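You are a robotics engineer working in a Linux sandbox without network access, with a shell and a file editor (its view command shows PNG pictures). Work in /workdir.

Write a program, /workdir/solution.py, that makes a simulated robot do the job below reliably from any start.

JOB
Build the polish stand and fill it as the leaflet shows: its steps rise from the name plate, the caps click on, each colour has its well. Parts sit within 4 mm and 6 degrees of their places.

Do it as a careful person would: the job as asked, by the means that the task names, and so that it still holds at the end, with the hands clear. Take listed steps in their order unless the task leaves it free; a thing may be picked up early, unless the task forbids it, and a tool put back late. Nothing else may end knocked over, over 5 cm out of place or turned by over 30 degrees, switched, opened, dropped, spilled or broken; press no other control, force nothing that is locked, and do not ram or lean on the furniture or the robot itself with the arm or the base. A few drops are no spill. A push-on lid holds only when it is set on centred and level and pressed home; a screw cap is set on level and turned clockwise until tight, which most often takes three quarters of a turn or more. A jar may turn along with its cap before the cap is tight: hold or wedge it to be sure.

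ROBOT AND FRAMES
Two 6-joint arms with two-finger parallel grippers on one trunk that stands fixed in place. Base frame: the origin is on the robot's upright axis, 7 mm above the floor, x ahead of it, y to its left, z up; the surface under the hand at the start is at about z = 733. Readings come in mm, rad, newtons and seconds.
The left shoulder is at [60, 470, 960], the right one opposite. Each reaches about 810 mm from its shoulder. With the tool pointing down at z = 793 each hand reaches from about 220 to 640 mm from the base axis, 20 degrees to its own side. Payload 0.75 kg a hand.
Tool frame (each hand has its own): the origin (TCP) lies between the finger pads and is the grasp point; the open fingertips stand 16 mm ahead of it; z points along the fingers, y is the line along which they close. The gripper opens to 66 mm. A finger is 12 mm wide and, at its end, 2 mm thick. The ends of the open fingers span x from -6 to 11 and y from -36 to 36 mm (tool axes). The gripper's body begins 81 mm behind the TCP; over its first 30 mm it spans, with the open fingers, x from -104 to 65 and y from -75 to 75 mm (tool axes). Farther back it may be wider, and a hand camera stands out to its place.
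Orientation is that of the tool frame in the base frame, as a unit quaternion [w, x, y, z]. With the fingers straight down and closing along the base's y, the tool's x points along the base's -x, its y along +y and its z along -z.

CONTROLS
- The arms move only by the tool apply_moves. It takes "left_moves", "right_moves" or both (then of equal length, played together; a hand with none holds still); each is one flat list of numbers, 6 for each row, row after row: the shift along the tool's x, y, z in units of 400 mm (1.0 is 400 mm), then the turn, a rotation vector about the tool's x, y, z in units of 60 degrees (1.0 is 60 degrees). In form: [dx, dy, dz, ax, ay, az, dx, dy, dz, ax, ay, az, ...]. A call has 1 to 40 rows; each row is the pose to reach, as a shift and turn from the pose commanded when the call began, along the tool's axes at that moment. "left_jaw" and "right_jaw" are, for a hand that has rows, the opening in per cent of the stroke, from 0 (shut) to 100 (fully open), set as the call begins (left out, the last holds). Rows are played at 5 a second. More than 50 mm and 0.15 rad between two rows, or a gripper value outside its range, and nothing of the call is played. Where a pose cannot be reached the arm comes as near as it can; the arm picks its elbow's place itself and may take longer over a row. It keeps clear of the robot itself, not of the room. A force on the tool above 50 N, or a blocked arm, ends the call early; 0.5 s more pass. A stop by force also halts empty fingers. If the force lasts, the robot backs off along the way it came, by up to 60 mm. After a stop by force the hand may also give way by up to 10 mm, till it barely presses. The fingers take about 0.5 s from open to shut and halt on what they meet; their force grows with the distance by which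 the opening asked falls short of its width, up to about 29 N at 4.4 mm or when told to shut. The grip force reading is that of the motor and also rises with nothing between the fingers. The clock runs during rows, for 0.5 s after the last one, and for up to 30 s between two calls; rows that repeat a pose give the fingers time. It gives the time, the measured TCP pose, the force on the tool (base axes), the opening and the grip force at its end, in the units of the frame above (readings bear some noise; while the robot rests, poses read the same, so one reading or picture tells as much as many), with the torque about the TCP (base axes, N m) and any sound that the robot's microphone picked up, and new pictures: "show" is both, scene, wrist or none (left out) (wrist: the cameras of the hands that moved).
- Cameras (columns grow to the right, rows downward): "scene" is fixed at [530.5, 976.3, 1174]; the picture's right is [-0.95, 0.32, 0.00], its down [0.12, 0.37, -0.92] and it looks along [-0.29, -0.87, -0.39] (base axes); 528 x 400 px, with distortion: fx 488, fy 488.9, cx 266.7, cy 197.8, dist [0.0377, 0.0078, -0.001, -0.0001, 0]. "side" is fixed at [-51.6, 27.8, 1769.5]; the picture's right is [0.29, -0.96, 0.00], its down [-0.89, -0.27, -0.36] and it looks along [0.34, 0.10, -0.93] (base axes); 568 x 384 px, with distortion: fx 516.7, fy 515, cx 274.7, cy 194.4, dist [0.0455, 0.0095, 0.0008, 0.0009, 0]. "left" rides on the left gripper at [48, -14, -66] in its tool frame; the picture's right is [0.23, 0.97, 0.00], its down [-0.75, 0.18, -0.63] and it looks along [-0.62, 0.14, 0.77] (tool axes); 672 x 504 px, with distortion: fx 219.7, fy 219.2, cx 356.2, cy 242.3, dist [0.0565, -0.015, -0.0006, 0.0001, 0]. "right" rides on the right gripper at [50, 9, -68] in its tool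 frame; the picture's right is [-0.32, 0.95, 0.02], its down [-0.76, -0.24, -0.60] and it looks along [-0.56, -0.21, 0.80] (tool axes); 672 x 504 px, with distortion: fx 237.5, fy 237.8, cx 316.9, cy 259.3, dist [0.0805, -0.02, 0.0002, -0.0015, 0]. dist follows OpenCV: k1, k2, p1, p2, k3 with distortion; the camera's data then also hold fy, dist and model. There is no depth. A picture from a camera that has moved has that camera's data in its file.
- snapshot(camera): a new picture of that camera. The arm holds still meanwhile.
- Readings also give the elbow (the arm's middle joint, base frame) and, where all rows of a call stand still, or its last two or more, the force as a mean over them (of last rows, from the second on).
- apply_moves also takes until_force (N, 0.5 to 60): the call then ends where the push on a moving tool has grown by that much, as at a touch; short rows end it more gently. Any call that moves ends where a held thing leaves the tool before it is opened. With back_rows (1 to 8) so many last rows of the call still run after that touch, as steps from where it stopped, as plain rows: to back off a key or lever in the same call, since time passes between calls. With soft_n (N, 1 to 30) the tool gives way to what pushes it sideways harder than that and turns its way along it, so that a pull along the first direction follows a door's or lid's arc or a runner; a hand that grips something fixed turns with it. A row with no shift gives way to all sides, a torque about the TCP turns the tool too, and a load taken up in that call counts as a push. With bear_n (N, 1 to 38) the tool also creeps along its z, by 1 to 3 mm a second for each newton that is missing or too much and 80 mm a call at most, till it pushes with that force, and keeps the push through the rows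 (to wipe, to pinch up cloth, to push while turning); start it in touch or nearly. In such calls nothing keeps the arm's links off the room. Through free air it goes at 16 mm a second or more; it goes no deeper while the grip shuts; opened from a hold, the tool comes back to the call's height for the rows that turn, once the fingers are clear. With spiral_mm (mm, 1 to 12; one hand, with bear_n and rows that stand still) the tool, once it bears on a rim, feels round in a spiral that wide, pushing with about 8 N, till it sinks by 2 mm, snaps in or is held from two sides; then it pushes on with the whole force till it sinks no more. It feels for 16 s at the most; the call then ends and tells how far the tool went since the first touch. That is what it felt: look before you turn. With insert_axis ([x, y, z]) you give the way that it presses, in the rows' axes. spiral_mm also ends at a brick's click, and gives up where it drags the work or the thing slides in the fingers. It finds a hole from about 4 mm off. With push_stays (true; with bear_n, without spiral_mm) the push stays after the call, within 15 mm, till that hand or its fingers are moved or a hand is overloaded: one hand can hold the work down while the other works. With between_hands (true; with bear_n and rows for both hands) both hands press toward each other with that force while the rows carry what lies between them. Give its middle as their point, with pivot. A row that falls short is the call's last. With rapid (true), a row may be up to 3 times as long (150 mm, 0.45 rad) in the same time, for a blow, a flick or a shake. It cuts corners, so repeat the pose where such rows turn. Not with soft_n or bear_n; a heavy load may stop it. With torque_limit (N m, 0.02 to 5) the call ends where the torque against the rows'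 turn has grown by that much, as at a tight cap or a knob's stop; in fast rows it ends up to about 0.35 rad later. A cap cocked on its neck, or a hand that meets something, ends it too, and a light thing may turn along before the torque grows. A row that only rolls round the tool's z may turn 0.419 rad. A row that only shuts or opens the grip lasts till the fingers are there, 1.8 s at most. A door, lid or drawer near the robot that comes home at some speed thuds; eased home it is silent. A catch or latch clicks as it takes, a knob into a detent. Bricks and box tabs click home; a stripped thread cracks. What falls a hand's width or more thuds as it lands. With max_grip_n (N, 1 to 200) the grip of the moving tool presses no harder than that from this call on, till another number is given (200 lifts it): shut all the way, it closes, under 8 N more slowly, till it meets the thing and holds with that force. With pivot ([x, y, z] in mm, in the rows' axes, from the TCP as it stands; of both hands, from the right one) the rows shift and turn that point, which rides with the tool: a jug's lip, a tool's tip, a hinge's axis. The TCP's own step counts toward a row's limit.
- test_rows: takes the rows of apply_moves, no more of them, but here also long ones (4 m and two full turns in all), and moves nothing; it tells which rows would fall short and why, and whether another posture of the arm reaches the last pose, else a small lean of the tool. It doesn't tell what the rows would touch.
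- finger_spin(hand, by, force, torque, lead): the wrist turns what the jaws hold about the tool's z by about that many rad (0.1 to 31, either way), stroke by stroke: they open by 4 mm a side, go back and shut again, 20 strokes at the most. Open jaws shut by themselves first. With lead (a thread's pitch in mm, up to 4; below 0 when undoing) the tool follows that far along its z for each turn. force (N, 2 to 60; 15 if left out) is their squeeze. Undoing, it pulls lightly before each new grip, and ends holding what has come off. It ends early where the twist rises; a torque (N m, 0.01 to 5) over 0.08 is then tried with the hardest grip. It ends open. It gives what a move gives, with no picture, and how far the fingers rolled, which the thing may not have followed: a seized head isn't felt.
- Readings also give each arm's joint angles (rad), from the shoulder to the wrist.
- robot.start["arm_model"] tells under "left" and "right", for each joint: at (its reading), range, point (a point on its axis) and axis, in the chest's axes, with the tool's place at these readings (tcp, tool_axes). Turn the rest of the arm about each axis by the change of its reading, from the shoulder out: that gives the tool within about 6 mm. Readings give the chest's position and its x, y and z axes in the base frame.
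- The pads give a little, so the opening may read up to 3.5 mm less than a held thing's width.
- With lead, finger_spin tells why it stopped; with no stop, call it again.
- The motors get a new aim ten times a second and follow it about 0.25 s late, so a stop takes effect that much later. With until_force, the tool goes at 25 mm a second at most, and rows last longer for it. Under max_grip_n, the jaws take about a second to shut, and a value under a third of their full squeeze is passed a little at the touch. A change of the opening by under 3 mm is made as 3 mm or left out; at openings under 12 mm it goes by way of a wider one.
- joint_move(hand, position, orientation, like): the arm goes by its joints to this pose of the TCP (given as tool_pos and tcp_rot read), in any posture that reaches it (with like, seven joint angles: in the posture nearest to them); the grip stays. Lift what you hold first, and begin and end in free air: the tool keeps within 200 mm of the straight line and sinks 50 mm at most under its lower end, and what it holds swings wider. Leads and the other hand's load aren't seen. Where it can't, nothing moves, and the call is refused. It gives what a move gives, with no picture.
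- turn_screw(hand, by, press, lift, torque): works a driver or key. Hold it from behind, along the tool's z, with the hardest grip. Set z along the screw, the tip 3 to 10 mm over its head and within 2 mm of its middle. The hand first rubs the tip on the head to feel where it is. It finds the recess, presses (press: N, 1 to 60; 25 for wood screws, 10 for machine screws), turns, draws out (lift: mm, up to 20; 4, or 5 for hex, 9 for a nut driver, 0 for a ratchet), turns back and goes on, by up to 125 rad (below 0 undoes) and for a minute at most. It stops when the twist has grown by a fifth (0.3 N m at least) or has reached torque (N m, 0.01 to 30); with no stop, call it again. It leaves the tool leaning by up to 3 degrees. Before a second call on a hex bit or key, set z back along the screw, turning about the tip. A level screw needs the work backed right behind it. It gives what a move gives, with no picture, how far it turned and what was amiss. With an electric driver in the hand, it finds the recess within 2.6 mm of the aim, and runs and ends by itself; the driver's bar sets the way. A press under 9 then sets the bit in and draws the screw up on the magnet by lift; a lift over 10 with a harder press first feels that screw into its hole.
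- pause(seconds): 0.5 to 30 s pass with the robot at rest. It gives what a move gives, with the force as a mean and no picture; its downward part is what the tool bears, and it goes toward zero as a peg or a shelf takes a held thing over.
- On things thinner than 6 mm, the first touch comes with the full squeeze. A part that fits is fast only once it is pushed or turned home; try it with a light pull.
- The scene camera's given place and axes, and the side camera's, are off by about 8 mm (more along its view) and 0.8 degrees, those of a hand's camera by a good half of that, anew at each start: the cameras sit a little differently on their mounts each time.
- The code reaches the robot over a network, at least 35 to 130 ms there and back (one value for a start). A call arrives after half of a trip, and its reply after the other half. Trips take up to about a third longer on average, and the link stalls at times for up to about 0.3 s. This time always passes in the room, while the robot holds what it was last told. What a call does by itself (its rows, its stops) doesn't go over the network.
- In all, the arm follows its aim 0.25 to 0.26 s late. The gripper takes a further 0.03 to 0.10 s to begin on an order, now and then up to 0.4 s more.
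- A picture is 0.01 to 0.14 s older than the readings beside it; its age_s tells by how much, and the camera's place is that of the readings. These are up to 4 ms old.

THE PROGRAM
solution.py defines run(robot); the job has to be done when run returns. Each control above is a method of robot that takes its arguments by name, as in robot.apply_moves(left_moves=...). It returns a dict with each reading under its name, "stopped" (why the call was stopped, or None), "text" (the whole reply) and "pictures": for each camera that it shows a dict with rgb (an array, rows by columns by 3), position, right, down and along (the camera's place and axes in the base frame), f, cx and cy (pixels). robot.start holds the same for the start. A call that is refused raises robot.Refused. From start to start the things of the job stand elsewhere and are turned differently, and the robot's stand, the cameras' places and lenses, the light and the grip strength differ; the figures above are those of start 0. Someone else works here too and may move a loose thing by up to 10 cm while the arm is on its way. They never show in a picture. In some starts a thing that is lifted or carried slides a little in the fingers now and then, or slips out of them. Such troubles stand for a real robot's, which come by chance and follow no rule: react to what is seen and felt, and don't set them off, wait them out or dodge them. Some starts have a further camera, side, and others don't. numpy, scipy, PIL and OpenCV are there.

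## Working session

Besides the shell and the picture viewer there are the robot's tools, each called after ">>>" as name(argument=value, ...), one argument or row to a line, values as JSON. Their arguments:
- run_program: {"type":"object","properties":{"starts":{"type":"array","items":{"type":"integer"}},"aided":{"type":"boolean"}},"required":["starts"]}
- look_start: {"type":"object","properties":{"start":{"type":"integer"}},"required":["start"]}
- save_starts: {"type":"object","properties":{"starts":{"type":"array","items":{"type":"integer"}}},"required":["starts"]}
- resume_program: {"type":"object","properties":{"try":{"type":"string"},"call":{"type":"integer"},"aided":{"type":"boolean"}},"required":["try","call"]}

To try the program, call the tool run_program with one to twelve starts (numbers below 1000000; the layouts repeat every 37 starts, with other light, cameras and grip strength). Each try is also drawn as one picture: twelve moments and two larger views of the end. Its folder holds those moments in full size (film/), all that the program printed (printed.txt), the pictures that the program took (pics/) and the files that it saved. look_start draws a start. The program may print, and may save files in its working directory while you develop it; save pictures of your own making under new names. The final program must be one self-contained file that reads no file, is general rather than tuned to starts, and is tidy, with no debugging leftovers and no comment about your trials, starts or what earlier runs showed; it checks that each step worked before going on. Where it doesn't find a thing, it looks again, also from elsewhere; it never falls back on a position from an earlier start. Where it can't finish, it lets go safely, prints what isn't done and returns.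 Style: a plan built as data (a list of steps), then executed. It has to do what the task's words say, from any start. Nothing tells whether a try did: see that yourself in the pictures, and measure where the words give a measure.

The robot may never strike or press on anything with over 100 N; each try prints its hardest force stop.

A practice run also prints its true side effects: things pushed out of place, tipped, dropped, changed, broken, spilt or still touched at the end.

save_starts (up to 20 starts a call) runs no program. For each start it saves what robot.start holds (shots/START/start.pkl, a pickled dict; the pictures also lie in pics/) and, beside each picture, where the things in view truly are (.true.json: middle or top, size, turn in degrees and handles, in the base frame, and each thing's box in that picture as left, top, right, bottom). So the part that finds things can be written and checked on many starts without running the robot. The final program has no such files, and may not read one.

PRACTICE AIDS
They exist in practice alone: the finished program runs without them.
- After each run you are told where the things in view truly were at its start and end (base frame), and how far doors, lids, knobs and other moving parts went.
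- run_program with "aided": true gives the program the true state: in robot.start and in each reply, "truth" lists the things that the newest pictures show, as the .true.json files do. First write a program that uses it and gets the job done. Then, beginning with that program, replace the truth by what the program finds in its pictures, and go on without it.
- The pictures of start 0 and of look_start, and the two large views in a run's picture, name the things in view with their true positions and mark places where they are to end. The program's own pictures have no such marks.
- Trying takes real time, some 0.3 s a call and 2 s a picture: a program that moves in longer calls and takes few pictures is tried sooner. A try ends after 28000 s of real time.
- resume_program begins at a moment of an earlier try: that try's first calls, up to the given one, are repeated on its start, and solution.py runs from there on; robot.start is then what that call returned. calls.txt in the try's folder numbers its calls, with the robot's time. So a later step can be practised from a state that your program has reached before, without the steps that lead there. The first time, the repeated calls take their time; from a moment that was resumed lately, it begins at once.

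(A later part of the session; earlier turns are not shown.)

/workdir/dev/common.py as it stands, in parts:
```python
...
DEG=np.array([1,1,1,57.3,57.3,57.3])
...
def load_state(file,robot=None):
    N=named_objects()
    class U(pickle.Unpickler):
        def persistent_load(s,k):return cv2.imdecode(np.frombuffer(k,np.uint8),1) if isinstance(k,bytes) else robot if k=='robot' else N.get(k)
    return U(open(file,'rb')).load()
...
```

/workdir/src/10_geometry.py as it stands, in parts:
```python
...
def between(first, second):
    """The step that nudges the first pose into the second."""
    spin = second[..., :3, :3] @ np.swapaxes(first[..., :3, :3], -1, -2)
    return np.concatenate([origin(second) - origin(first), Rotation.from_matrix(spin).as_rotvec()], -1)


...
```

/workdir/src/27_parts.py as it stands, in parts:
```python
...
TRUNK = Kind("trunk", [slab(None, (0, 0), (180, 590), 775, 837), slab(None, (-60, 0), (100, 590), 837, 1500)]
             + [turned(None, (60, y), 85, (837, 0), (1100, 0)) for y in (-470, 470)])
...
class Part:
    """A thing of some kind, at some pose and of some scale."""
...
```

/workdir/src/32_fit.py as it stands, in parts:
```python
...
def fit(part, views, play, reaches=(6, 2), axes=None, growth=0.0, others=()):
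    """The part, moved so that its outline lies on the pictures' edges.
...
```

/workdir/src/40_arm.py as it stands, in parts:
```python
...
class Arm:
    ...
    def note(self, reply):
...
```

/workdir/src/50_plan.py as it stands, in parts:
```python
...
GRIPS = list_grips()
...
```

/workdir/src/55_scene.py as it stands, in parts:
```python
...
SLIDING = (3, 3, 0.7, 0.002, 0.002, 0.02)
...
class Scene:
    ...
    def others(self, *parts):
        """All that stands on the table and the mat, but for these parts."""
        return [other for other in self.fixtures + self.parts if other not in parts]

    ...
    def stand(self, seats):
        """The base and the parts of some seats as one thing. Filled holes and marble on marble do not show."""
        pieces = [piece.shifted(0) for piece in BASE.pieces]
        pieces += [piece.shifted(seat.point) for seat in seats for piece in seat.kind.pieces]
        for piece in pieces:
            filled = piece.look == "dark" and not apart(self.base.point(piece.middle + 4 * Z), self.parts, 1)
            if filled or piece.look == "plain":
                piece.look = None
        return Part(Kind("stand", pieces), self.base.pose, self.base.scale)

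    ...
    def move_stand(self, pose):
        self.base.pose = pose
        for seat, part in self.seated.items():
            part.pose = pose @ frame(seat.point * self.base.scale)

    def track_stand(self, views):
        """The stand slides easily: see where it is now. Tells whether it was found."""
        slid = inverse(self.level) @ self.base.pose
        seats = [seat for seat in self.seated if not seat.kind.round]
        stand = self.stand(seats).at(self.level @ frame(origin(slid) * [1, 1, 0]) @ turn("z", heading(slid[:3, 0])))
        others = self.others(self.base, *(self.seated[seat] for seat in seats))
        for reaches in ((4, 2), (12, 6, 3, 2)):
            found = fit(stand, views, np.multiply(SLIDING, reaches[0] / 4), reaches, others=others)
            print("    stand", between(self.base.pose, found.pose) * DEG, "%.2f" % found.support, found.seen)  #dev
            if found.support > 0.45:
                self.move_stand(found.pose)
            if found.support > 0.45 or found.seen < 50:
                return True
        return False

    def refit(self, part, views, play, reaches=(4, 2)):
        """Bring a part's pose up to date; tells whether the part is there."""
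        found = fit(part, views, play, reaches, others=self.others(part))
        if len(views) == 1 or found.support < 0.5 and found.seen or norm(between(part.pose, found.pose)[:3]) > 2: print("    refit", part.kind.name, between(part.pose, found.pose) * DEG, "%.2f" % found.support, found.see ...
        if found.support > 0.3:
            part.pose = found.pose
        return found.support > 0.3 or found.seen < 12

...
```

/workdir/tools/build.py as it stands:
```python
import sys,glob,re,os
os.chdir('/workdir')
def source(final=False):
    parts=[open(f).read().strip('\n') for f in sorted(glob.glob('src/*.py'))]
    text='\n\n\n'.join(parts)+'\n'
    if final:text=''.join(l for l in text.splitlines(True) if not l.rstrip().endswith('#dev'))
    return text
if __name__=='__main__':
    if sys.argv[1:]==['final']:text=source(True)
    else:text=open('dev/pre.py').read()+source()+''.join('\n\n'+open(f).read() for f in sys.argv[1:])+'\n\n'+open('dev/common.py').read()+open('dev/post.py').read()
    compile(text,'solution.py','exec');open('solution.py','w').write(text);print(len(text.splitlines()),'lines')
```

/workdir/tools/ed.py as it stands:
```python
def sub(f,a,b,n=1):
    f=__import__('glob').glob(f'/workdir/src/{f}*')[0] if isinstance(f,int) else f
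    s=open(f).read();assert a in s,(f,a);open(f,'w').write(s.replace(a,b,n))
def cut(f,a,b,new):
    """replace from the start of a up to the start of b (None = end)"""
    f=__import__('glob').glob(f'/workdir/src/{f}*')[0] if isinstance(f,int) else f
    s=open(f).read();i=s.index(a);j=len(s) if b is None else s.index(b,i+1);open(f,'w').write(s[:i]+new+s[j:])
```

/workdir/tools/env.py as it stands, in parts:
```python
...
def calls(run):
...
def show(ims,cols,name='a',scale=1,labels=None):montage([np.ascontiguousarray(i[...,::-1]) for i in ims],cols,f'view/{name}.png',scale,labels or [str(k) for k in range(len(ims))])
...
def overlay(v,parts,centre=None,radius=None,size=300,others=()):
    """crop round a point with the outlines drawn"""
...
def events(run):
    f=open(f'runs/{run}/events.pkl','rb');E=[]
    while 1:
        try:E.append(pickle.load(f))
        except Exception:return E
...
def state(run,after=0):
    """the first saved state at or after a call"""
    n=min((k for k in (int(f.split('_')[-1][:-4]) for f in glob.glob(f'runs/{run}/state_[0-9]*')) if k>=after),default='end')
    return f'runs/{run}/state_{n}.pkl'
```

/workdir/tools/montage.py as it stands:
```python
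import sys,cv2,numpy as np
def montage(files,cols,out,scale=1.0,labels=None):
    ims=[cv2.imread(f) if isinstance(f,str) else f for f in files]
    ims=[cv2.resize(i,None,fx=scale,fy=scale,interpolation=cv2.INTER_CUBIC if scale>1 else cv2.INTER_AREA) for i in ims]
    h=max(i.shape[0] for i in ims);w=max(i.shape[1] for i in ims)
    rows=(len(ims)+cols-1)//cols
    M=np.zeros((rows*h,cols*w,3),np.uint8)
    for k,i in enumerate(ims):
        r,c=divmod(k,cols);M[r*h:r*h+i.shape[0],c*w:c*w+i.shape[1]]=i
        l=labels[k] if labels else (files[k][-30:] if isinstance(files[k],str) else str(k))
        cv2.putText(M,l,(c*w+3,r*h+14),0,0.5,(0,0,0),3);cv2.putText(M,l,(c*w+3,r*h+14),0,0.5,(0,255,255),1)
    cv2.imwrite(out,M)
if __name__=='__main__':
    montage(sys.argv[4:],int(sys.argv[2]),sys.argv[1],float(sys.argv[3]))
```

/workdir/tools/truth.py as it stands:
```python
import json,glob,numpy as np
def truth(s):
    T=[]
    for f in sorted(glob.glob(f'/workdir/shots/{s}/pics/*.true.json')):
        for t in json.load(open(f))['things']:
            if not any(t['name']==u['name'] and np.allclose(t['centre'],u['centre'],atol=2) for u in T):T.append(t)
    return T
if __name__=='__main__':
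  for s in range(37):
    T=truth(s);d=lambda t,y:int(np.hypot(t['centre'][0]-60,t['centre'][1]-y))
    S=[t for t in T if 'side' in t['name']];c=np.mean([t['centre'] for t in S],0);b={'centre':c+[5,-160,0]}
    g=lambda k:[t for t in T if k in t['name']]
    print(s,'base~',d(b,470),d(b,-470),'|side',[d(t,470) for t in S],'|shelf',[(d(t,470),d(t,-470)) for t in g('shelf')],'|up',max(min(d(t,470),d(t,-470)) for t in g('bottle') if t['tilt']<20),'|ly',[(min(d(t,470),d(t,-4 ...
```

```bash
cd /workdir && cat dev/common.py dev/post.py dev/pre.py tools/data.py && ./py - <<'E'
from env import *
for s,c in [(0,124),(1,445),(10,171),(11,482),(14,146),(15,380),(3,116),(3,449)]:
    run=f'018_start{s}'
    try:
        w=load_state(state(run,c))
    except Exception as e:
        print(s,'load',e);continue
    for a in w.arms:a.sounds=[]
    C=calls(run);S=w.scene;S.fixtures[3]=Part(TRUNK,np.eye(4))
    i=c
    while not C[i][2]['pictures']:i-=1
    a=[a for a in w.arms if a.name in C[i][2]['pictures']][0];a.note(C[i][2])
    print(s,c,i,len(S.seated),S.track_stand([a.view]))
E
```

```text
def desc(p):
    return f'{p.kind.name} {p.middle.round(1)} yaw {np.degrees(heading(p.pose[:3,0])):.1f} tilt {np.degrees(angle_between(p.up,Z)):.1f} s {p.scale:.3f} sup {p.support:.2f} n {p.seen}'
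DEG=np.array([1,1,1,57.3,57.3,57.3])
def named_objects():
    G=globals();N={k:v for k,v in G.items() if isinstance(v,Kind) or(isinstance(v,type) and v.__module__==Kind.__module__ and k[0].isupper())}
    N.update({'step:'+s.name:s for s in PLAN});N.update({'seat:'+s.name:s for s in SEATS})
    N.update({f'grip:{k.name}:{i}':g for k in GRIPS for i,g in enumerate(GRIPS[k])});return N
def dump_state(obj,file):
    names={id(v):k for k,v in named_objects().items()}
    class P(pickle.Pickler):
        def persistent_id(s,o):
            if type(o).__name__ in('Recorder','Fake'):return 'robot'
            if isinstance(o,np.ndarray) and o.dtype==np.uint8 and o.ndim==3 and o.shape[2]==3:return cv2.imencode('.png',o)[1].tobytes()
            return names.get(id(o))
    try:
        with open(file,'wb') as f:P(f).dump(obj)
    except Exception as e:print('DUMP FAILED',e)
def load_state(file,robot=None):
    N=named_objects()
    class U(pickle.Unpickler):
        def persistent_load(s,k):return cv2.imdecode(np.frombuffer(k,np.uint8),1) if isinstance(k,bytes) else robot if k=='robot' else N.get(k)
    return U(open(file,'rb')).load()
def hd(h):return f"{h.arm.name[0]} g{h.grip.point.round().astype(int)} w{h.grip.width:.0f} t{np.degrees(np.arccos(-(h.start@h.grip.turned)[2,2])):.0f}>{np.degrees(np.arccos(-(h.end@h.grip.turned)[2,2])):.0f} {origin(h.end).round().astype(int)}{'' if h.end[2,2]>.9 else 'L'}"
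def rec(arm,what,part,pose):
    with open('events.pkl','ab') as f:pickle.dump((arm.robot.n,arm.name,what,part.kind.name,part.scale,part.pose,pose,part.support,part.seen),f)
cv2.setNumThreads(1)
np.set_printoptions(precision=1,suppress=True,linewidth=200,floatmode='fixed')
class Recorder:
    def __init__(s,robot):
        s.robot=robot;s.start=robot.start;s.Refused=robot.Refused;s.file=open('calls.pkl','wb');s.n=0;s.worker=None;s.dump('start',{},robot.start)
    def dump(s,name,kw,r):
        r=dict(r);r['pictures']={c:{k:v for k,v in p.items() if k!='rgb'} for c,p in r.get('pictures',{}).items()}
        pickle.dump((name,kw,r),s.file);s.file.flush()
    def __getattr__(s,name):
        if name.startswith('__'):raise AttributeError(name)
        def call(**kw):
            try:r=getattr(s.robot,name)(**kw)
            except s.Refused as e:print('REFUSED',name,e);raise
            s.n+=1;s.dump(name,kw,r);s.last=r;return r
        return call
_run=run
def run(robot):
    out=sys.stdout;sys.stdout=open('out.txt','w',buffering=1);R=Recorder(robot)
    try:_run(R)
    except Exception:traceback.print_exc(file=sys.stdout);print('CRASH',traceback.format_exc()[-300:],file=out)
    finally:
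        import resource
        if R.worker:dump_state(R.worker,'state_end.pkl')
        print('cpu %.0f mem %d'%(time.process_time(),resource.getrusage(0).ru_maxrss/1024));sys.stdout=out
        L=open('out.txt').read().splitlines();print(sum('TROUBLE' in l for l in L),'troubles;',next((l for l in L if l.startswith('not done')),'ALL DONE'),L[-1])
import os
os.environ['OMP_NUM_THREADS']=os.environ['OPENBLAS_NUM_THREADS']='1'
import pickle,sys,time,traceback
LAGS=[]
from env import *
STARTS=[1,2,5,8,12,17,19,23,24,27,29,30]
def load(s,redo=False):
    run=s if isinstance(s,str) else f'011_start{s}';A,V,C=views_of(run);V=V[:36];f=f'runs/{run}/cal.pkl'
    if redo or not os.path.exists(f):
        t=time.time();K=Calibration(A)
        for v in V:K.add(v)
        print(s,K.solve([.08,.04,.02,.01,.005,.003,.002,.002,.002]),len(K.pairs),'%.1fs'%(time.time()-t),np.std([v.extra for v in V],0)*[1,1,1,57,57,57],[int(v.focal[0]) for v in V[::18]])
        pickle.dump(([a.errors for a in A],[v.extra for v in V],K.pairs,K.spots,len(K.views)),open(f,'wb'))
    E,Xs=pickle.load(open(f,'rb'))[:2]
    for a,e in zip(A,E):a.errors=e
    for v,x in zip(V,Xs):v.extra=x;v.locate()
    for a in A:a.white=white_of([v for v in V if v.arm is a])
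    return A,V,C
def calib(s,A,V):
    K=Calibration(A);K.views=V;K.pairs,K.spots=pickle.load(open(f'runs/011_start{s}/cal.pkl','rb'))[2:4];return K
def found(s):
    F=pickle.load(open(f'runs/011_start{s}/found.pkl','rb'));K={k.name:k for k in(BASE,SIDE,SHELF,CAP,BOTTLE,LEAFLET,BASIN)};out={}
    for n in F:
        out[n]=[]
        for d in F[n]:p=Part(K[n],None);p.__dict__.update(d,kind=K[n]);out[n].append(p)
    return out
def mosaic(V,z,res=2,x=(800,170),y=(800,-520)):
    g=grid(np.arange(*x,-res),np.arange(*y,-res),[z])[:,:,0];S=[]
    for v in V:
        uv=v.project(g).astype(np.float32);im=cv2.remap(v.rgb,uv,None,1).astype(np.float32);d=unit(v.eye-g)
        im[(cv2.remap(v.clear(4),uv,None,0)==0)|(d[...,2]<.55)]=1e3;S.append(im)
    S=np.sort(S,0);n=(S<999).sum(0,keepdims=True);return (np.take_along_axis(S,n//2,0)[0]%1000).astype(np.uint8)
if __name__=='__main__':
    ims=[]
    for s in STARTS:
        A,V,C=load(s);z=min(t['foot_top_z'][0] for t in truth(s) if 'side' in t['name']);ims.append(mosaic(V,z+8))
    show(ims,3,labels=[str(s) for s in STARTS])
    stand [ 2.23 -0.25 -0.85  0.03 -0.12  0.49] 0.23 223
    stand [ 2.66  0.39 -2.18 -0.13 -0.92  0.31] 0.25 226
0 124 124 4 False
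    stand [-1.41  0.31 -1.42 -0.09  0.14  0.01] 0.48 100
1 445 445 19 True
    stand [-0.65  4.03  0.66 -0.11  0.37  0.35] 0.19 60
    stand [ 1.69  2.48  0.44 -0.12  0.39 -4.22] 0.17 64
10 171 171 2 False
    stand [-0.03 -0.67  0.39 -0.04  0.18  0.17] 0.51 122
11 482 482 19 True
    stand [-0.03  3.28  0.96  0.06  0.12 -0.21] 0.16 70
    stand [ 0.95  5.11 -0.43 -0.03  0.08 -0.01] 0.19 76
14 146 146 2 False
    stand [-0.85 -0.07 -0.34  0.06  0.41 -0.03] 0.42 177
    stand [-0.77 -0.08 -0.36  0.08  0.35 -0.04] 0.42 177
15 380 380 15 False
    stand [-0.18  0.12  0.58  0.08 -0.02  0.43] 0.10 206
    stand [ 2.64 -0.67 -3.46  0.1   0.07  3.95] 0.08 206
3 116 116 3 False
    stand [-2.1  -0.61  0.33 -0.01  0.16  0.38] 0.24 116
    stand [-1.34 -0.83  0.   -0.14 -0.3   0.53] 0.26 117
3 449 449 16 False
```

```bash
cd /workdir && cat > /tmp/ts.py <<'E'
from env import *
ims=[]
for s,c in [(0,124),(1,445),(10,171),(11,482),(14,146),(15,380),(3,116),(3,449)]:
    run=f'018_start{s}'
    w=load_state(state(run,c))
    for a in w.arms:a.sounds=[]
    C=calls(run);S=w.scene;S.fixtures[3]=Part(TRUNK,np.eye(4))
    a=[a for a in w.arms if a.name in C[c][2]['pictures']][0];a.note(C[c][2])
    seats=[t for t in S.seated if not t.kind.round];st=S.stand(seats)
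    print(s,state(run,c),[t.name for t in seats])
    ims.append(overlay(a.view,st,False,size=440,others=S.others(S.base,*(S.seated[t] for t in seats))))
show(ims,4)
E
./py /tmp/ts.py
```

```text
0 runs/018_start0/state_138.pkl ['right side', 'left side', 'bottom shelf', 'middle shelf']
1 runs/018_start1/state_458.pkl ['right side', 'left side', 'bottom shelf', 'middle shelf', 'top shelf']
10 runs/018_start10/state_184.pkl ['right side', 'left side']
11 runs/018_start11/state_495.pkl ['right side', 'left side', 'bottom shelf', 'middle shelf', 'top shelf']
14 runs/018_start14/state_159.pkl ['right side', 'left side']
15 runs/018_start15/state_394.pkl ['right side', 'left side', 'bottom shelf', 'middle shelf', 'top shelf']
3 runs/018_start3/state_129.pkl ['right side', 'left side', 'bottom shelf']
3 runs/018_start3/state_462.pkl ['right side', 'left side', 'bottom shelf', 'middle shelf', 'top shelf']
```

View /workdir/view/a.png

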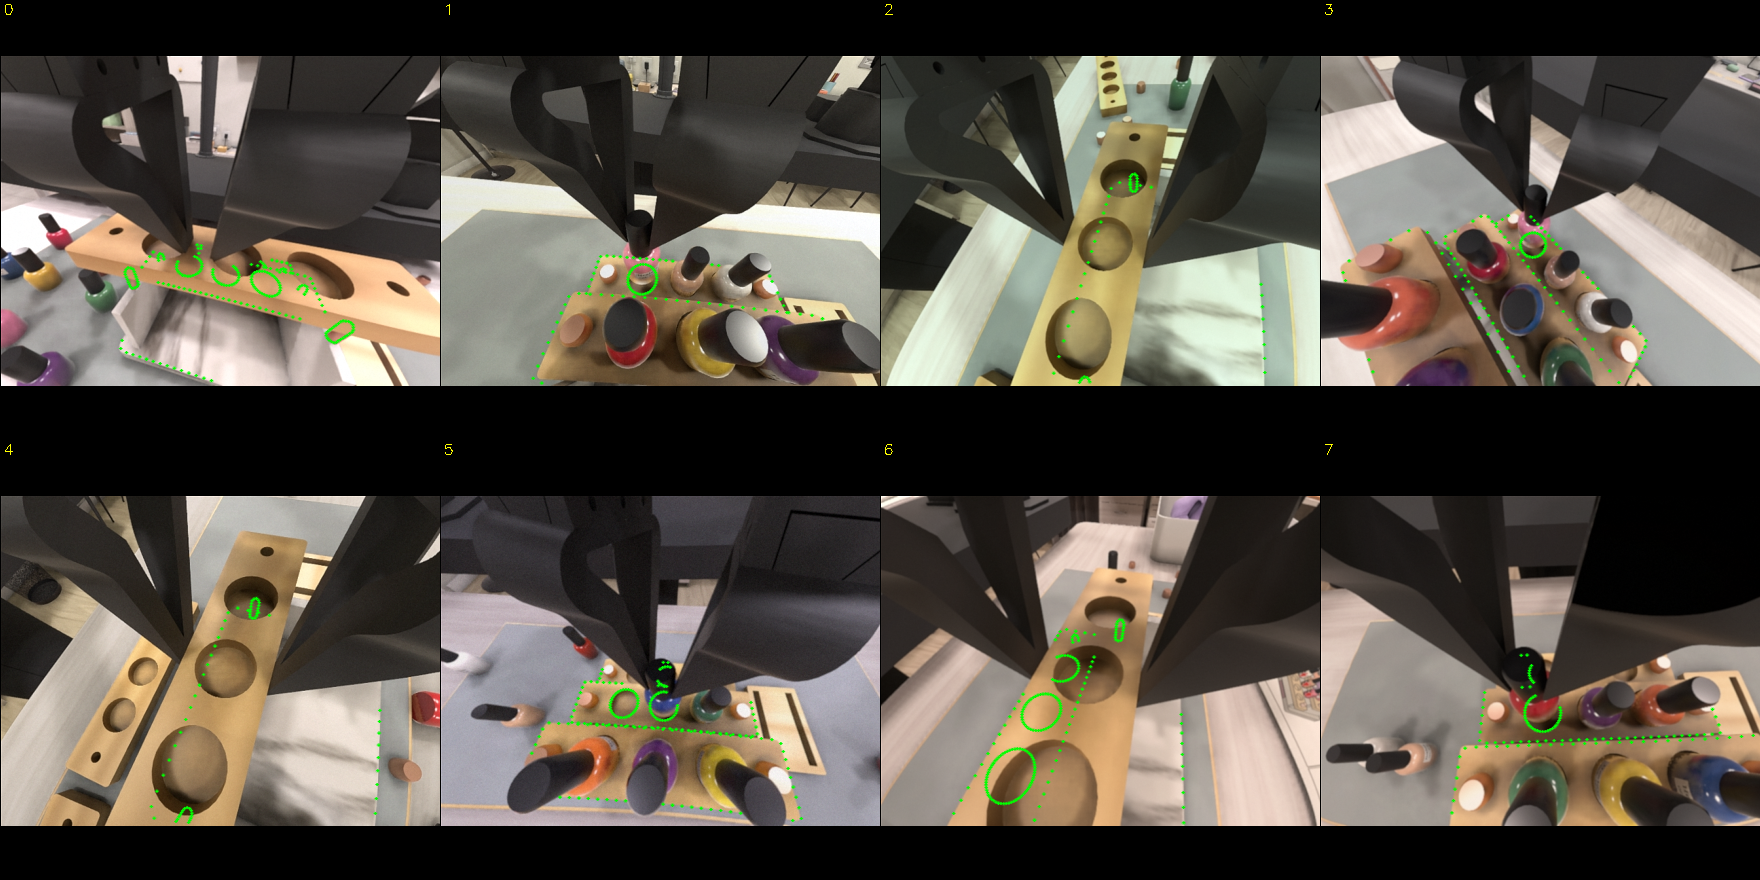

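```bash
cd /workdir && ./py - <<'E'
from ed import *
cut(55,"        for reaches in ((4, 2), (12, 6, 3, 2)):","    def refit(",'''        found = fit(stand, views, SLIDING, (4, 2), others=others)
        if found.support < 0.5 and found.seen >= 50:
            farther = fit(stand, views, np.multiply(SLIDING, 3), (12, 6, 3, 2), others=others)
            found = farther if farther.support > found.support + 0.1 else found
        print("    stand", between(self.base.pose, found.pose) * DEG, "%.2f" % found.support, found.seen)  #dev
        if found.support > 0.33:
            self.move_stand(found.pose)
        return found.support > 0.33 or found.seen < 50

''')
E
cat > /tmp/ts.py <<'E'
from env import *
ims=[]
for s,c in [(0,124),(1,445),(10,171),(11,482),(14,146),(15,380),(3,116),(3,449)]:
    run=f'018_start{s}'
    w=load_state(state(run,c))
    for a in w.arms:a.sounds=[]
    C=calls(run);S=w.scene;S.fixtures[3]=Part(TRUNK,np.eye(4))
    a=[a for a in w.arms if a.name in C[c][2]['pictures']][0];a.note(C[c][2])
    e=[e for e in events(run) if e[0]<=c and e[2]=='load'][-1]
    K={k.name:k for k in GRIPS}[e[3]]
    S.parts.append(Part(K,e[5],e[4]))
    print(s,e[0],c,S.track_stand([a.view]))
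    seats=[t for t in S.seated if not t.kind.round];st=S.stand(seats)
    ims.append(overlay(a.view,st,False,size=440,others=S.others(S.base,*(S.seated[t] for t in seats))))
show(ims,4)
E
./py /tmp/ts.py
```

```text
    stand [ 2.25 -0.32 -0.85  0.02 -0.12  0.51] 0.69 72
0 124 124 True
    stand [-1.41  0.3  -1.45 -0.08  0.14  0.02] 0.59 81
1 445 445 True
    stand [-1.06  0.09  0.75 -0.13  0.36  0.26] 0.91 8
10 171 171 True
    stand [-0.05 -0.69  0.41 -0.04  0.19  0.17] 0.58 105
11 482 482 True
    stand [0.03 0.   0.66 0.06 0.13 0.03] 0.93 9
14 146 146 True
    stand [-0.84 -0.07 -0.34  0.06  0.41 -0.04] 0.48 152
15 380 380 True
    stand [-0.17  0.01  0.6   0.08 -0.02  0.43] 0.76 26
3 116 116 True
    stand [-2.1  -0.6   0.35 -0.01  0.16  0.38] 0.31 93
3 449 449 False
```

View /workdir/view/a.png

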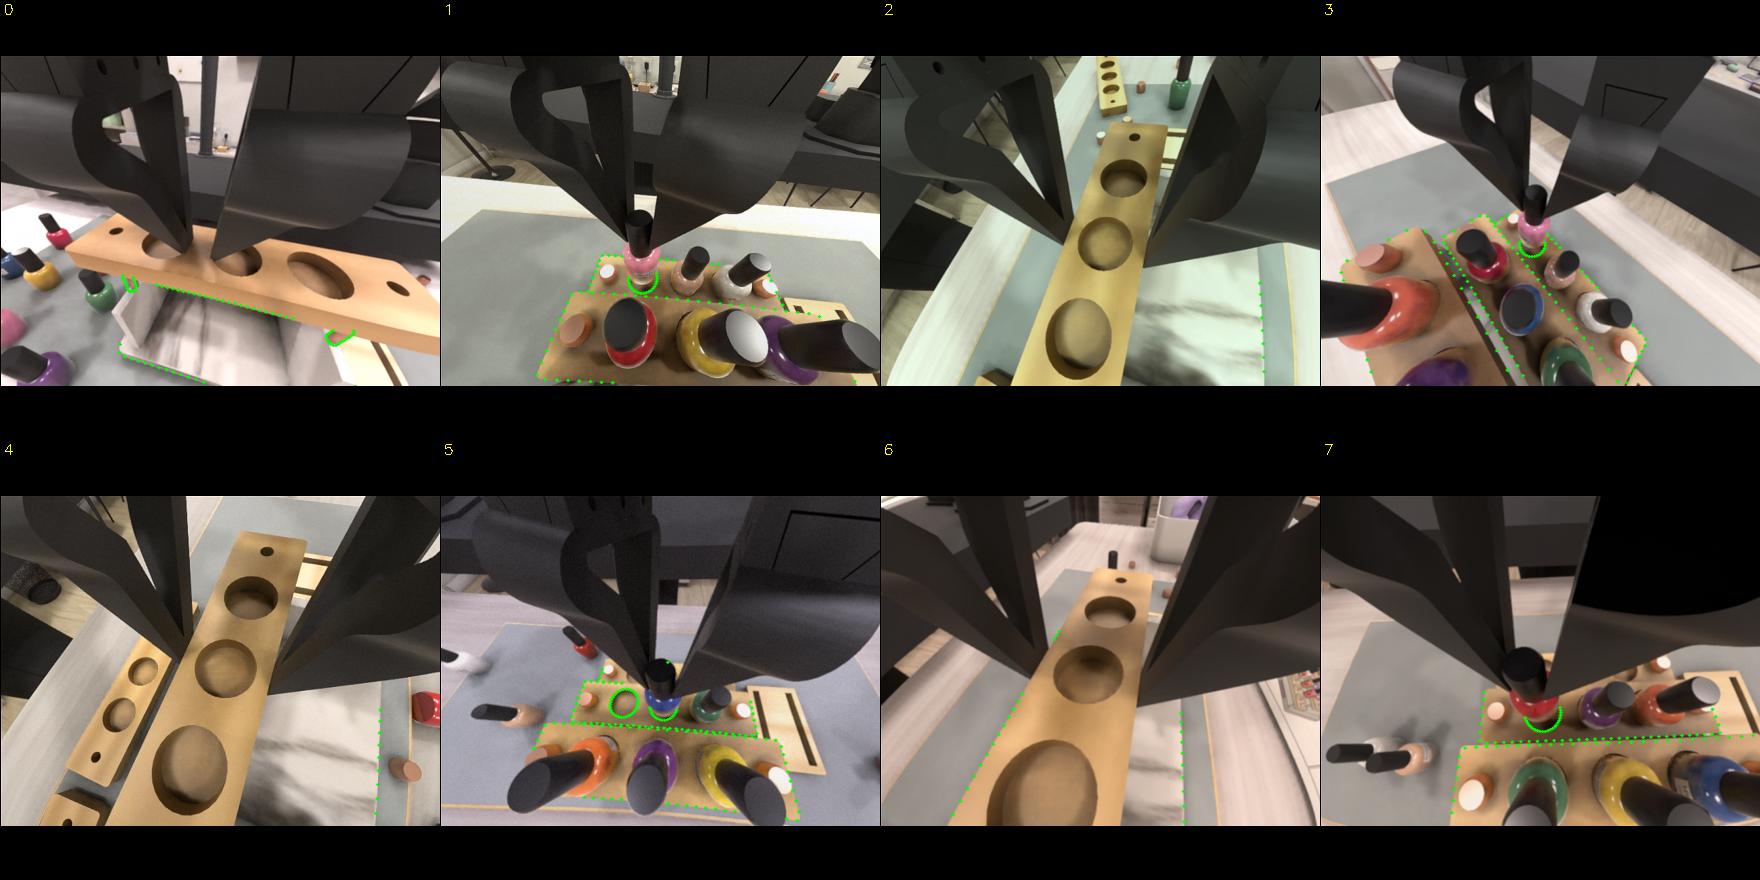

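```bash
cd /workdir && ./py - <<'E'
from ed import *
sub(55,'''            if filled or piece.look == "plain":
                piece.look = None
''','''            piece.look = None if filled else {"plain": None, "bamboo": "plain"}.get(piece.look, piece.look)
''')
E
./py /tmp/ts.py; python tools/build.py
```

```text
    stand [ 2.26 -0.34 -0.85  0.02 -0.12  0.51] 0.68 72
0 124 124 True
    stand [-1.44  0.26 -1.5  -0.09  0.14  0.02] 0.66 81
1 445 445 True
    stand [-1.06  0.09  0.75 -0.13  0.36  0.26] 0.91 8
10 171 171 True
    stand [-0.04 -0.92  0.23 -0.07  0.19  0.17] 0.64 105
11 482 482 True
    stand [0.03 0.   0.66 0.06 0.13 0.03] 0.93 9
14 146 146 True
    stand [-0.93 -0.08 -0.31  0.08  0.42 -0.02] 0.66 152
15 380 380 True
    stand [-0.17  0.01  0.6   0.08 -0.02  0.43] 0.76 26
3 116 116 True
    stand [-0.92 -0.04 -0.21 -0.02  0.07  0.01] 0.55 92
3 449 449 True
1982 lines
```

>>> run_program(
  starts=[0,3,4,7,10,11,14,16],
  aided=true,
)

```text
start 0: the program ran to its end; ended at 637 s after 265 calls; force stops 1, the hardest at 50 N; side effects: none; picture: runs/019_start0/film.png
truly, at the start (base frame, mm): stepped side middle [349.0, 341.0, 797.0], turned 90.0 degrees; stepped side middle [350.0, 295.0, 797.0], turned 90.0 degrees; bamboo shelf middle [217.0, 368.0, 750.0], turned -88.0 degrees; gel polish bottle middle [309.0, 18.0, 776.0], turned 141.0 degrees; gel polish bottle middle [280.0, -31.0, 776.0], turned 91.0 degrees; gel polish bottle middle [433.0, -57.0, 776.0], turned -52.0 degrees; bamboo shelf middle [232.0, 142.0, 750.0], turned 93.0 degrees; gel polish bottle middle [451.0, -231.0, 747.0], turned -178.0 degrees; gel polish bottle middle [373.0, -146.0, 776.0], turned 99.0 degrees; gel polish bottle middle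 [307.0, -138.0, 776.0], turned 28.0 degrees; bamboo shelf middle [229.0, -65.0, 750.0], turned 89.0 degrees; gel polish bottle middle [449.0, 25.0, 776.0], turned 80.0 degrees; gel polish bottle middle [379.0, 14.0, 776.0], turned -2.0 degrees; gel polish bottle middle [337.0, -31.0, 776.0], turned 145.0 degrees; peg cap middle [417.0, 541.0, 740.0], turned -80.0 degrees; peg cap middle [470.0, 418.0, 740.0], turned -35.0 degrees
truly, at the end (base frame, mm): stepped side middle [347.0, 238.0, 800.0], turned -90.0 degrees; stepped side middle [347.0, 85.0, 800.0], turned -90.0 degrees; bamboo shelf middle [391.0, 161.0, 839.0], turned -90.0 degrees; gel polish bottle middle [309.0, 18.0, 776.0], turned 141.0 degrees; gel polish bottle middle [280.0, -31.0, 776.0], turned 91.0 degrees; gel polish bottle middle [433.0, -57.0, 776.0], turned -52.0 degrees; bamboo shelf middle [303.0, 161.0, 782.0], turned -90.0 degrees; gel polish bottle middle [372.0, -80.0, 776.0], turned 35.0 degrees; gel polish bottle middle [373.0, -146.0, 776.0], turned 99.0 degrees; gel polish bottle middle [307.0, -138.0, 776.0], turned 28.0 degrees; bamboo shelf middle [346.0, 161.0, 811.0], turned 90.0 degrees; gel polish bottle middle [449.0, 25.0, 776.0], turned 80.0 degrees; gel polish bottle middle [379.0, 14.0, 776.0], turned -2.0 degrees; gel polish bottle middle [337.0, -31.0, 776.0], turned 145.0 degrees; peg cap middle [347.0, 238.0, 824.0], turned -171.0 degrees; peg cap middle [303.0, 85.0, 795.0], turned 174.0 degrees
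7 troubles; not done: find the parts cpu 33 mem 224

start 3: the program ran to its end; ended at 1271 s after 493 calls; force stops 1, the hardest at 50 N; side effects: none; picture: runs/019_start3/film.png
truly, at the start (base frame, mm): stepped side middle [418.0, 223.0, 810.0], turned 92.0 degrees; stepped side middle [419.0, 177.0, 810.0], turned 92.0 degrees; bamboo shelf middle [298.0, 240.0, 762.0], turned 84.0 degrees; gel polish bottle middle [455.0, -178.0, 789.0], turned 124.0 degrees; gel polish bottle middle [460.0, -138.0, 789.0], turned -150.0 degrees; gel polish bottle middle [547.0, -102.0, 779.0], turned 126.0 degrees; bamboo shelf middle [295.0, 36.0, 762.0], turned 91.0 degrees; gel polish bottle middle [339.0, -303.0, 779.0], turned -111.0 degrees; gel polish bottle middle [384.0, -91.0, 789.0], turned 132.0 degrees; gel polish bottle middle [508.0, 112.0, 789.0], turned -165.0 degrees; bamboo shelf middle [296.0, -177.0, 762.0], turned 92.0 degrees; gel polish bottle middle [411.0, -247.0, 789.0], turned -41.0 degrees; gel polish bottle middle [446.0, -305.0, 779.0], turned 11.0 degrees; gel polish bottle middle [347.0, -192.0, 789.0], turned 71.0 degrees; peg cap middle [529.0, 347.0, 752.0], turned -105.0 degrees; peg cap middle [393.0, 424.0, 752.0], turned 12.0 degrees
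truly, at the end (base frame, mm): stepped side middle [418.0, 118.0, 813.0], turned -89.0 degrees; stepped side middle [422.0, -35.0, 813.0], turned -89.0 degrees; bamboo shelf middle [420.0, 41.0, 823.0], turned -88.0 degrees; gel polish bottle middle [455.0, -178.0, 789.0], turned 124.0 degrees; gel polish bottle middle [460.0, -138.0, 789.0], turned -150.0 degrees; gel polish bottle middle [547.0, -102.0, 779.0], turned 126.0 degrees; bamboo shelf middle [375.0, 40.0, 795.0], turned 92.0 degrees; gel polish bottle middle [339.0, -303.0, 779.0], turned -111.0 degrees; gel polish bottle middle [383.0, -91.0, 789.0], turned 132.0 degrees; gel polish bottle middle [374.0, 296.0, 789.0], turned -93.0 degrees; bamboo shelf middle [478.0, 45.0, 852.0], turned -78.0 degrees; gel polish bottle middle [411.0, -247.0, 789.0], turned -41.0 degrees; gel polish bottle middle [446.0, -305.0, 779.0], turned 11.0 degrees; gel polish bottle middle [347.0, -192.0, 789.0], turned 71.0 degrees; peg cap middle [529.0, 347.0, 752.0], turned -105.0 degrees; peg cap middle [312.0, -37.0, 762.0], turned 30.0 degrees
8 troubles; not done: put on the right cap of the top shelf cpu 41 mem 225

start 4: the program ran to its end; ended at 1182 s after 515 calls; force stops 0; side effects: none; picture: runs/019_start4/film.png
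truly, at the start (base frame, mm): stepped side middle [459.0, 106.0, 805.0], turned 96.0 degrees; stepped side middle [464.0, 60.0, 805.0], turned 96.0 degrees; bamboo shelf middle [297.0, 171.0, 757.0], turned -60.0 degrees; gel polish bottle middle [507.0, -299.0, 784.0], turned -170.0 degrees; gel polish bottle middle [526.0, -448.0, 774.0], turned 25.0 degrees; gel polish bottle middle [626.0, -137.0, 753.0], turned 92.0 degrees; bamboo shelf middle [332.0, -55.0, 757.0], turned 94.0 degrees; gel polish bottle middle [435.0, -269.0, 784.0], turned -172.0 degrees; gel polish bottle middle [481.0, -246.0, 784.0], turned 39.0 degrees; gel polish bottle middle [564.0, -330.0, 784.0], turned -58.0 degrees; bamboo shelf middle [380.0, -301.0, 757.0], turned 106.0 degrees; gel polish bottle middle [626.0, -408.0, 774.0], turned -101.0 degrees; gel polish bottle middle [632.0, -209.0, 754.0], turned -81.0 degrees; gel polish bottle middle [556.0, -244.0, 784.0], turned 134.0 degrees; peg cap middle [338.0, 187.0, 756.0], turned 145.0 degrees; peg cap middle [499.0, 293.0, 747.0], turned -175.0 degrees
truly, at the end (base frame, mm): stepped side middle [480.0, -159.0, 808.0], turned -85.0 degrees; stepped side middle [466.0, -6.0, 808.0], turned -85.0 degrees; bamboo shelf middle [517.0, -79.0, 847.0], turned 95.0 degrees; gel polish bottle middle [424.0, -45.0, 820.0], turned 16.0 degrees; gel polish bottle middle [428.0, -88.0, 820.0], turned 162.0 degrees; gel polish bottle middle [432.0, -130.0, 820.0], turned 101.0 degrees; bamboo shelf middle [428.0, -87.0, 790.0], turned 95.0 degrees; gel polish bottle middle [468.0, -41.0, 849.0], turned -138.0 degrees; gel polish bottle middle [473.0, -84.0, 849.0], turned 83.0 degrees; gel polish bottle middle [476.0, -126.0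, 849.0], turned -26.0 degrees; bamboo shelf middle [473.0, -83.0, 818.0], turned 95.0 degrees; gel polish bottle middle [512.0, -36.0, 878.0], turned -118.0 degrees; gel polish bottle middle [517.0, -79.0, 878.0], turned -35.0 degrees; gel polish bottle middle [522.0, -122.0, 878.0], turned 127.0 degrees; peg cap middle [480.0, -159.0, 832.0], turned 64.0 degrees; peg cap middle [436.0, -163.0, 803.0], turned -64.0 degrees
0 troubles; ALL DONE cpu 44 mem 225

start 7: the program ran to its end; ended at 1141 s after 507 calls; force stops 0; side effects: none; picture: runs/019_start7/film.png
truly, at the start (base frame, mm): stepped side middle [557.0, 314.0, 807.0], turned 84.0 degrees; stepped side middle [552.0, 267.0, 807.0], turned 84.0 degrees; bamboo shelf middle [425.0, 359.0, 757.0], turned 84.0 degrees; gel polish bottle middle [626.0, 18.0, 785.0], turned 6.0 degrees; gel polish bottle middle [470.0, -273.0, 755.0], turned 174.0 degrees; gel polish bottle middle [571.0, -83.0, 785.0], turned -49.0 degrees; bamboo shelf middle [405.0, 154.0, 757.0], turned 80.0 degrees; gel polish bottle middle [594.0, -201.0, 785.0], turned -134.0 degrees; gel polish bottle middle [546.0, -29.0, 785.0], turned 89.0 degrees; gel polish bottle middle [456.0, -43.0, 785.0], turned 72.0 degrees; bamboo shelf middle [378.0, -63.0, 757.0], turned 83.0 degrees; gel polish bottle middle [676.0, 95.0, 762.0], turned -49.0 degrees; gel polish bottle middle [459.0, -95.0, 785.0], turned -160.0 degrees; gel polish bottle middle [510.0, -67.0, 785.0], turned 172.0 degrees; peg cap middle [497.0, 437.0, 757.0], turned 161.0 degrees; peg cap middle [444.0, 522.0, 747.0], turned 175.0 degrees
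truly, at the end (base frame, mm): stepped side middle [525.0, 50.0, 810.0], turned -95.0 degrees; stepped side middle [540.0, 208.0, 810.0], turned -95.0 degrees; bamboo shelf middle [487.0, 134.0, 791.0], turned -95.0 degrees; gel polish bottle middle [491.0, 177.0, 823.0], turned -13.0 degrees; gel polish bottle middle [488.0, 134.0, 823.0], turned 164.0 degrees; gel polish bottle middle [484.0, 91.0, 823.0], turned -5.0 degrees; bamboo shelf middle [532.0, 130.0, 821.0], turned 85.0 degrees; gel polish bottle middle [536.0, 173.0, 852.0], turned -20.0 degrees; gel polish bottle middle [532.0, 130.0, 852.0], turned 110.0 degrees; gel polish bottle middle [528.0, 86.0, 852.0], turned 120.0 degrees; bamboo shelf middle [578.0, 125.0, 850.0], turned 85.0 degrees; gel polish bottle middle [582.0, 168.0, 882.0], turned -160.0 degrees; gel polish bottle middle [577.0, 125.0, 882.0], turned -72.0 degrees; gel polish bottle middle [574.0, 82.0, 882.0], turned -156.0 degrees; peg cap middle [525.0, 50.0, 834.0], turned -166.0 degrees; peg cap middle [540.0, 208.0, 834.0], turned 152.0 degrees
3 troubles; ALL DONE cpu 47 mem 225

start 10: the program ran to its end; ended at 1097 s after 495 calls; force stops 0; side effects: none; picture: runs/019_start10/film.png
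truly, at the start (base frame, mm): stepped side middle [516.0, 189.0, 804.0], turned 85.0 degrees; stepped side middle [511.0, 144.0, 804.0], turned 85.0 degrees; bamboo shelf middle [389.0, 334.0, 758.0], turned 105.0 degrees; gel polish bottle middle [633.0, -62.0, 754.0], turned 89.0 degrees; gel polish bottle middle [502.0, -341.0, 775.0], turned -129.0 degrees; gel polish bottle middle [424.0, -131.0, 784.0], turned -139.0 degrees; bamboo shelf middle [374.0, 32.0, 758.0], turned 92.0 degrees; gel polish bottle middle [499.0, -164.0, 784.0], turned 128.0 degrees; gel polish bottle middle [425.0, -324.0, 775.0], turned -34.0 degrees; gel polish bottle middle [465.0, -205.0, 784.0], turned 86.0 degrees; bamboo shelf middle [369.0, -176.0, 758.0], turned 84.0 degrees; gel polish bottle middle [645.0, 96.0, 755.0], turned -93.0 degrees; gel polish bottle middle [554.0, -337.0, 775.0], turned 30.0 degrees; gel polish bottle middle [617.0, -196.0, 754.0], turned 81.0 degrees; peg cap middle [621.0, 380.0, 748.0], turned -109.0 degrees; peg cap middle [583.0, 309.0, 757.0], turned 82.0 degrees
truly, at the end (base frame, mm): stepped side middle [504.0, 86.0, 807.0], turned -95.0 degrees; stepped side middle [490.0, -63.0, 807.0], turned -95.0 degrees; bamboo shelf middle [496.0, 11.0, 818.0], turned 84.0 degrees; gel polish bottle middle [459.0, 57.0, 820.0], turned 118.0 degrees; gel polish bottle middle [455.0, 16.0, 820.0], turned -166.0 degrees; gel polish bottle middle [451.0, -25.0, 820.0], turned -85.0 degrees; bamboo shelf middle [454.0, 15.0, 790.0], turned 85.0 degrees; gel polish bottle middle [501.0, 52.0, 848.0], turned -158.0 degrees; gel polish bottle middle [497.0, 11.0, 848.0], turned -103.0 degrees; gel polish bottle middle [493.0, -30.0, 848.0], turned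 48.0 degrees; bamboo shelf middle [540.0, 7.0, 846.0], turned 85.0 degrees; gel polish bottle middle [543.0, 49.0, 876.0], turned 63.0 degrees; gel polish bottle middle [540.0, 8.0, 876.0], turned 92.0 degrees; gel polish bottle middle [537.0, -33.0, 876.0], turned -15.0 degrees; peg cap middle [533.0, -67.0, 859.0], turned 169.0 degrees; peg cap middle [461.0, 90.0, 803.0], turned 75.0 degrees
0 troubles; ALL DONE cpu 43 mem 224

start 11: the program ran to its end; ended at 1027 s after 445 calls; force stops 0; side effects: none; picture: runs/019_start11/film.png
truly, at the start (base frame, mm): stepped side middle [450.0, 276.0, 798.0], turned 89.0 degrees; stepped side middle [449.0, 231.0, 798.0], turned 89.0 degrees; bamboo shelf middle [333.0, 300.0, 751.0], turned 80.0 degrees; gel polish bottle middle [518.0, -189.0, 777.0], turned 30.0 degrees; gel polish bottle middle [320.0, -242.0, 768.0], turned 119.0 degrees; gel polish bottle middle [596.0, 52.0, 747.0], turned 81.0 degrees; bamboo shelf middle [331.0, 89.0, 751.0], turned 88.0 degrees; gel polish bottle middle [566.0, 172.0, 768.0], turned -151.0 degrees; gel polish bottle middle [445.0, -125.0, 777.0], turned 172.0 degrees; gel polish bottle middle [511.0, -54.0, 777.0], turned -49.0 degrees; bamboo shelf middle [319.0, -118.0, 751.0], turned 88.0 degrees; gel polish bottle middle [367.0, -94.0, 777.0], turned -165.0 degrees; gel polish bottle middle [396.0, -37.0, 777.0], turned -51.0 degrees; gel polish bottle middle [382.0, -273.0, 768.0], turned 54.0 degrees; peg cap middle [351.0, 426.0, 741.0], turned 20.0 degrees; peg cap middle [306.0, 465.0, 741.0], turned 143.0 degrees
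truly, at the end (base frame, mm): stepped side middle [445.0, 172.0, 801.0], turned -90.0 degrees; stepped side middle [445.0, 21.0, 801.0], turned -90.0 degrees; bamboo shelf middle [445.0, 96.0, 811.0], turned -90.0 degrees; gel polish bottle middle [401.0, 137.0, 813.0], turned 94.0 degrees; gel polish bottle middle [402.0, 97.0, 813.0], turned 22.0 degrees; gel polish bottle middle [402.0, 55.0, 813.0], turned 174.0 degrees; bamboo shelf middle [402.0, 96.0, 783.0], turned 90.0 degrees; gel polish bottle middle [445.0, 138.0, 842.0], turned 130.0 degrees; gel polish bottle middle [445.0, 96.0, 842.0], turned 126.0 degrees; gel polish bottle middle [445.0, 55.0, 842.0], turned -20.0 degrees; bamboo shelf middle [488.0, 97.0, 840.0], turned 90.0 degrees; gel polish bottle middle [488.0, 138.0, 870.0], turned -135.0 degrees; gel polish bottle middle [488.0, 97.0, 870.0], turned 7.0 degrees; gel polish bottle middle [487.0, 56.0, 870.0], turned -29.0 degrees; peg cap middle [489.0, 172.0, 853.0], turned 113.0 degrees; peg cap middle [401.0, 21.0, 796.0], turned -88.0 degrees
0 troubles; ALL DONE cpu 41 mem 224

start 14: the program ran to its end; ended at 768 s after 307 calls; force stops 0; side effects: none; picture: runs/019_start14/film.png
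truly, at the start (base frame, mm): stepped side middle [524.0, 185.0, 802.0], turned 87.0 degrees; stepped side middle [522.0, 140.0, 802.0], turned 87.0 degrees; bamboo shelf middle [400.0, 264.0, 754.0], turned 77.0 degrees; gel polish bottle middle [596.0, -161.0, 781.0], turned -104.0 degrees; gel polish bottle middle [431.0, -348.0, 771.0], turned 10.0 degrees; gel polish bottle middle [455.0, -184.0, 781.0], turned 88.0 degrees; bamboo shelf middle [383.0, 10.0, 754.0], turned 87.0 degrees; gel polish bottle middle [454.0, -119.0, 781.0], turned -51.0 degrees; gel polish bottle middle [498.0, -361.0, 771.0], turned -142.0 degrees; gel polish bottle middle [656.0, 47.0, 752.0], turned -87.0 degrees; bamboo shelf middle [382.0, -186.0, 754.0], turned 91.0 degrees; gel polish bottle middle [641.0, -72.0, 751.0], turned -7.0 degrees; gel polish bottle middle [618.0, -274.0, 771.0], turned -80.0 degrees; gel polish bottle middle [497.0, -142.0, 781.0], turned 35.0 degrees; peg cap middle [617.0, 242.0, 754.0], turned -179.0 degrees; peg cap middle [578.0, 286.0, 754.0], turned 78.0 degrees
truly, at the end (base frame, mm): stepped side middle [513.0, 81.0, 804.0], turned -93.0 degrees; stepped side middle [506.0, -70.0, 804.0], turned -93.0 degrees; bamboo shelf middle [466.0, 7.0, 787.0], turned -93.0 degrees; gel polish bottle middle [522.0, -237.0, 781.0], turned -92.0 degrees; gel polish bottle middle [431.0, -348.0, 771.0], turned 10.0 degrees; gel polish bottle middle [455.0, -184.0, 781.0], turned 88.0 degrees; bamboo shelf middle [553.0, 4.0, 844.0], turned 87.0 degrees; gel polish bottle middle [454.0, -119.0, 781.0], turned -51.0 degrees; gel polish bottle middle [498.0, -361.0, 771.0], turned -142.0 degrees; gel polish bottle middle [656.0, 47.0, 752.0],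 turned -87.0 degrees; bamboo shelf middle [509.0, 5.0, 815.0], turned 87.0 degrees; gel polish bottle middle [641.0, -72.0, 751.0], turned -7.0 degrees; gel polish bottle middle [618.0, -274.0, 771.0], turned -80.0 degrees; gel polish bottle middle [497.0, -142.0, 781.0], turned 35.0 degrees; peg cap middle [550.0, -72.0, 857.0], turned -171.0 degrees; peg cap middle [506.0, -70.0, 828.0], turned 9.0 degrees
6 troubles; not done: put on the left cap of the top shelf cpu 39 mem 225

start 16: the program ran to its end; ended at 1141 s after 485 calls; force stops 0; side effects: none; picture: runs/019_start16/film.png
truly, at the start (base frame, mm): stepped side middle [467.0, 209.0, 806.0], turned 94.0 degrees; stepped side middle [487.0, 143.0, 806.0], turned 94.0 degrees; bamboo shelf middle [302.0, 307.0, 758.0], turned -79.0 degrees; gel polish bottle middle [588.0, -200.0, 785.0], turned -64.0 degrees; gel polish bottle middle [438.0, -354.0, 775.0], turned -104.0 degrees; gel polish bottle middle [587.0, -122.0, 785.0], turned -127.0 degrees; bamboo shelf middle [352.0, 20.0, 758.0], turned 95.0 degrees; gel polish bottle middle [551.0, -174.0, 785.0], turned 138.0 degrees; gel polish bottle middle [411.0, -190.0, 785.0], turned 44.0 degrees; gel polish bottle middle [424.0, -282.0, 785.0], turned -175.0 degrees; bamboo shelf middle [363.0, -204.0, 758.0], turned 94.0 degrees; gel polish bottle middle [480.0, -197.0, 785.0], turned 173.0 degrees; gel polish bottle middle [536.0, -257.0, 785.0], turned -15.0 degrees; gel polish bottle middle [406.0, -134.0, 785.0], turned 177.0 degrees; peg cap middle [483.0, 297.0, 757.0], turned -167.0 degrees; peg cap middle [557.0, 420.0, 747.0], turned 119.0 degrees
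truly, at the end (base frame, mm): stepped side middle [483.0, -55.0, 809.0], turned -86.0 degrees; stepped side middle [471.0, 100.0, 809.0], turned -86.0 degrees; bamboo shelf middle [432.0, 19.0, 791.0], turned 95.0 degrees; gel polish bottle middle [429.0, 62.0, 822.0], turned -19.0 degrees; gel polish bottle middle [432.0, 20.0, 822.0], turned -144.0 degrees; gel polish bottle middle [436.0, -23.0, 822.0], turned -138.0 degrees; bamboo shelf middle [476.0, 22.0, 820.0], turned 94.0 degrees; gel polish bottle middle [474.0, 65.0, 851.0], turned 107.0 degrees; gel polish bottle middle [477.0, 22.0, 851.0], turned 106.0 degrees; gel polish bottle middle [480.0, -22.0, 851.0], turned 19.0 degrees; bamboo shelf middle [522.0, 26.0, 849.0], turned 95.0 degrees; gel polish bottle middle [518.0, 69.0, 880.0], turned 121.0 degrees; gel polish bottle middle [522.0, 26.0, 880.0], turned -45.0 degrees; gel polish bottle middle [526.0, -16.0, 880.0], turned -134.0 degrees; peg cap middle [426.0, 97.0, 804.0], turned -10.0 degrees; peg cap middle [527.0, -52.0, 863.0], turned 16.0 degrees
1 troubles; ALL DONE cpu 44 mem 224
```

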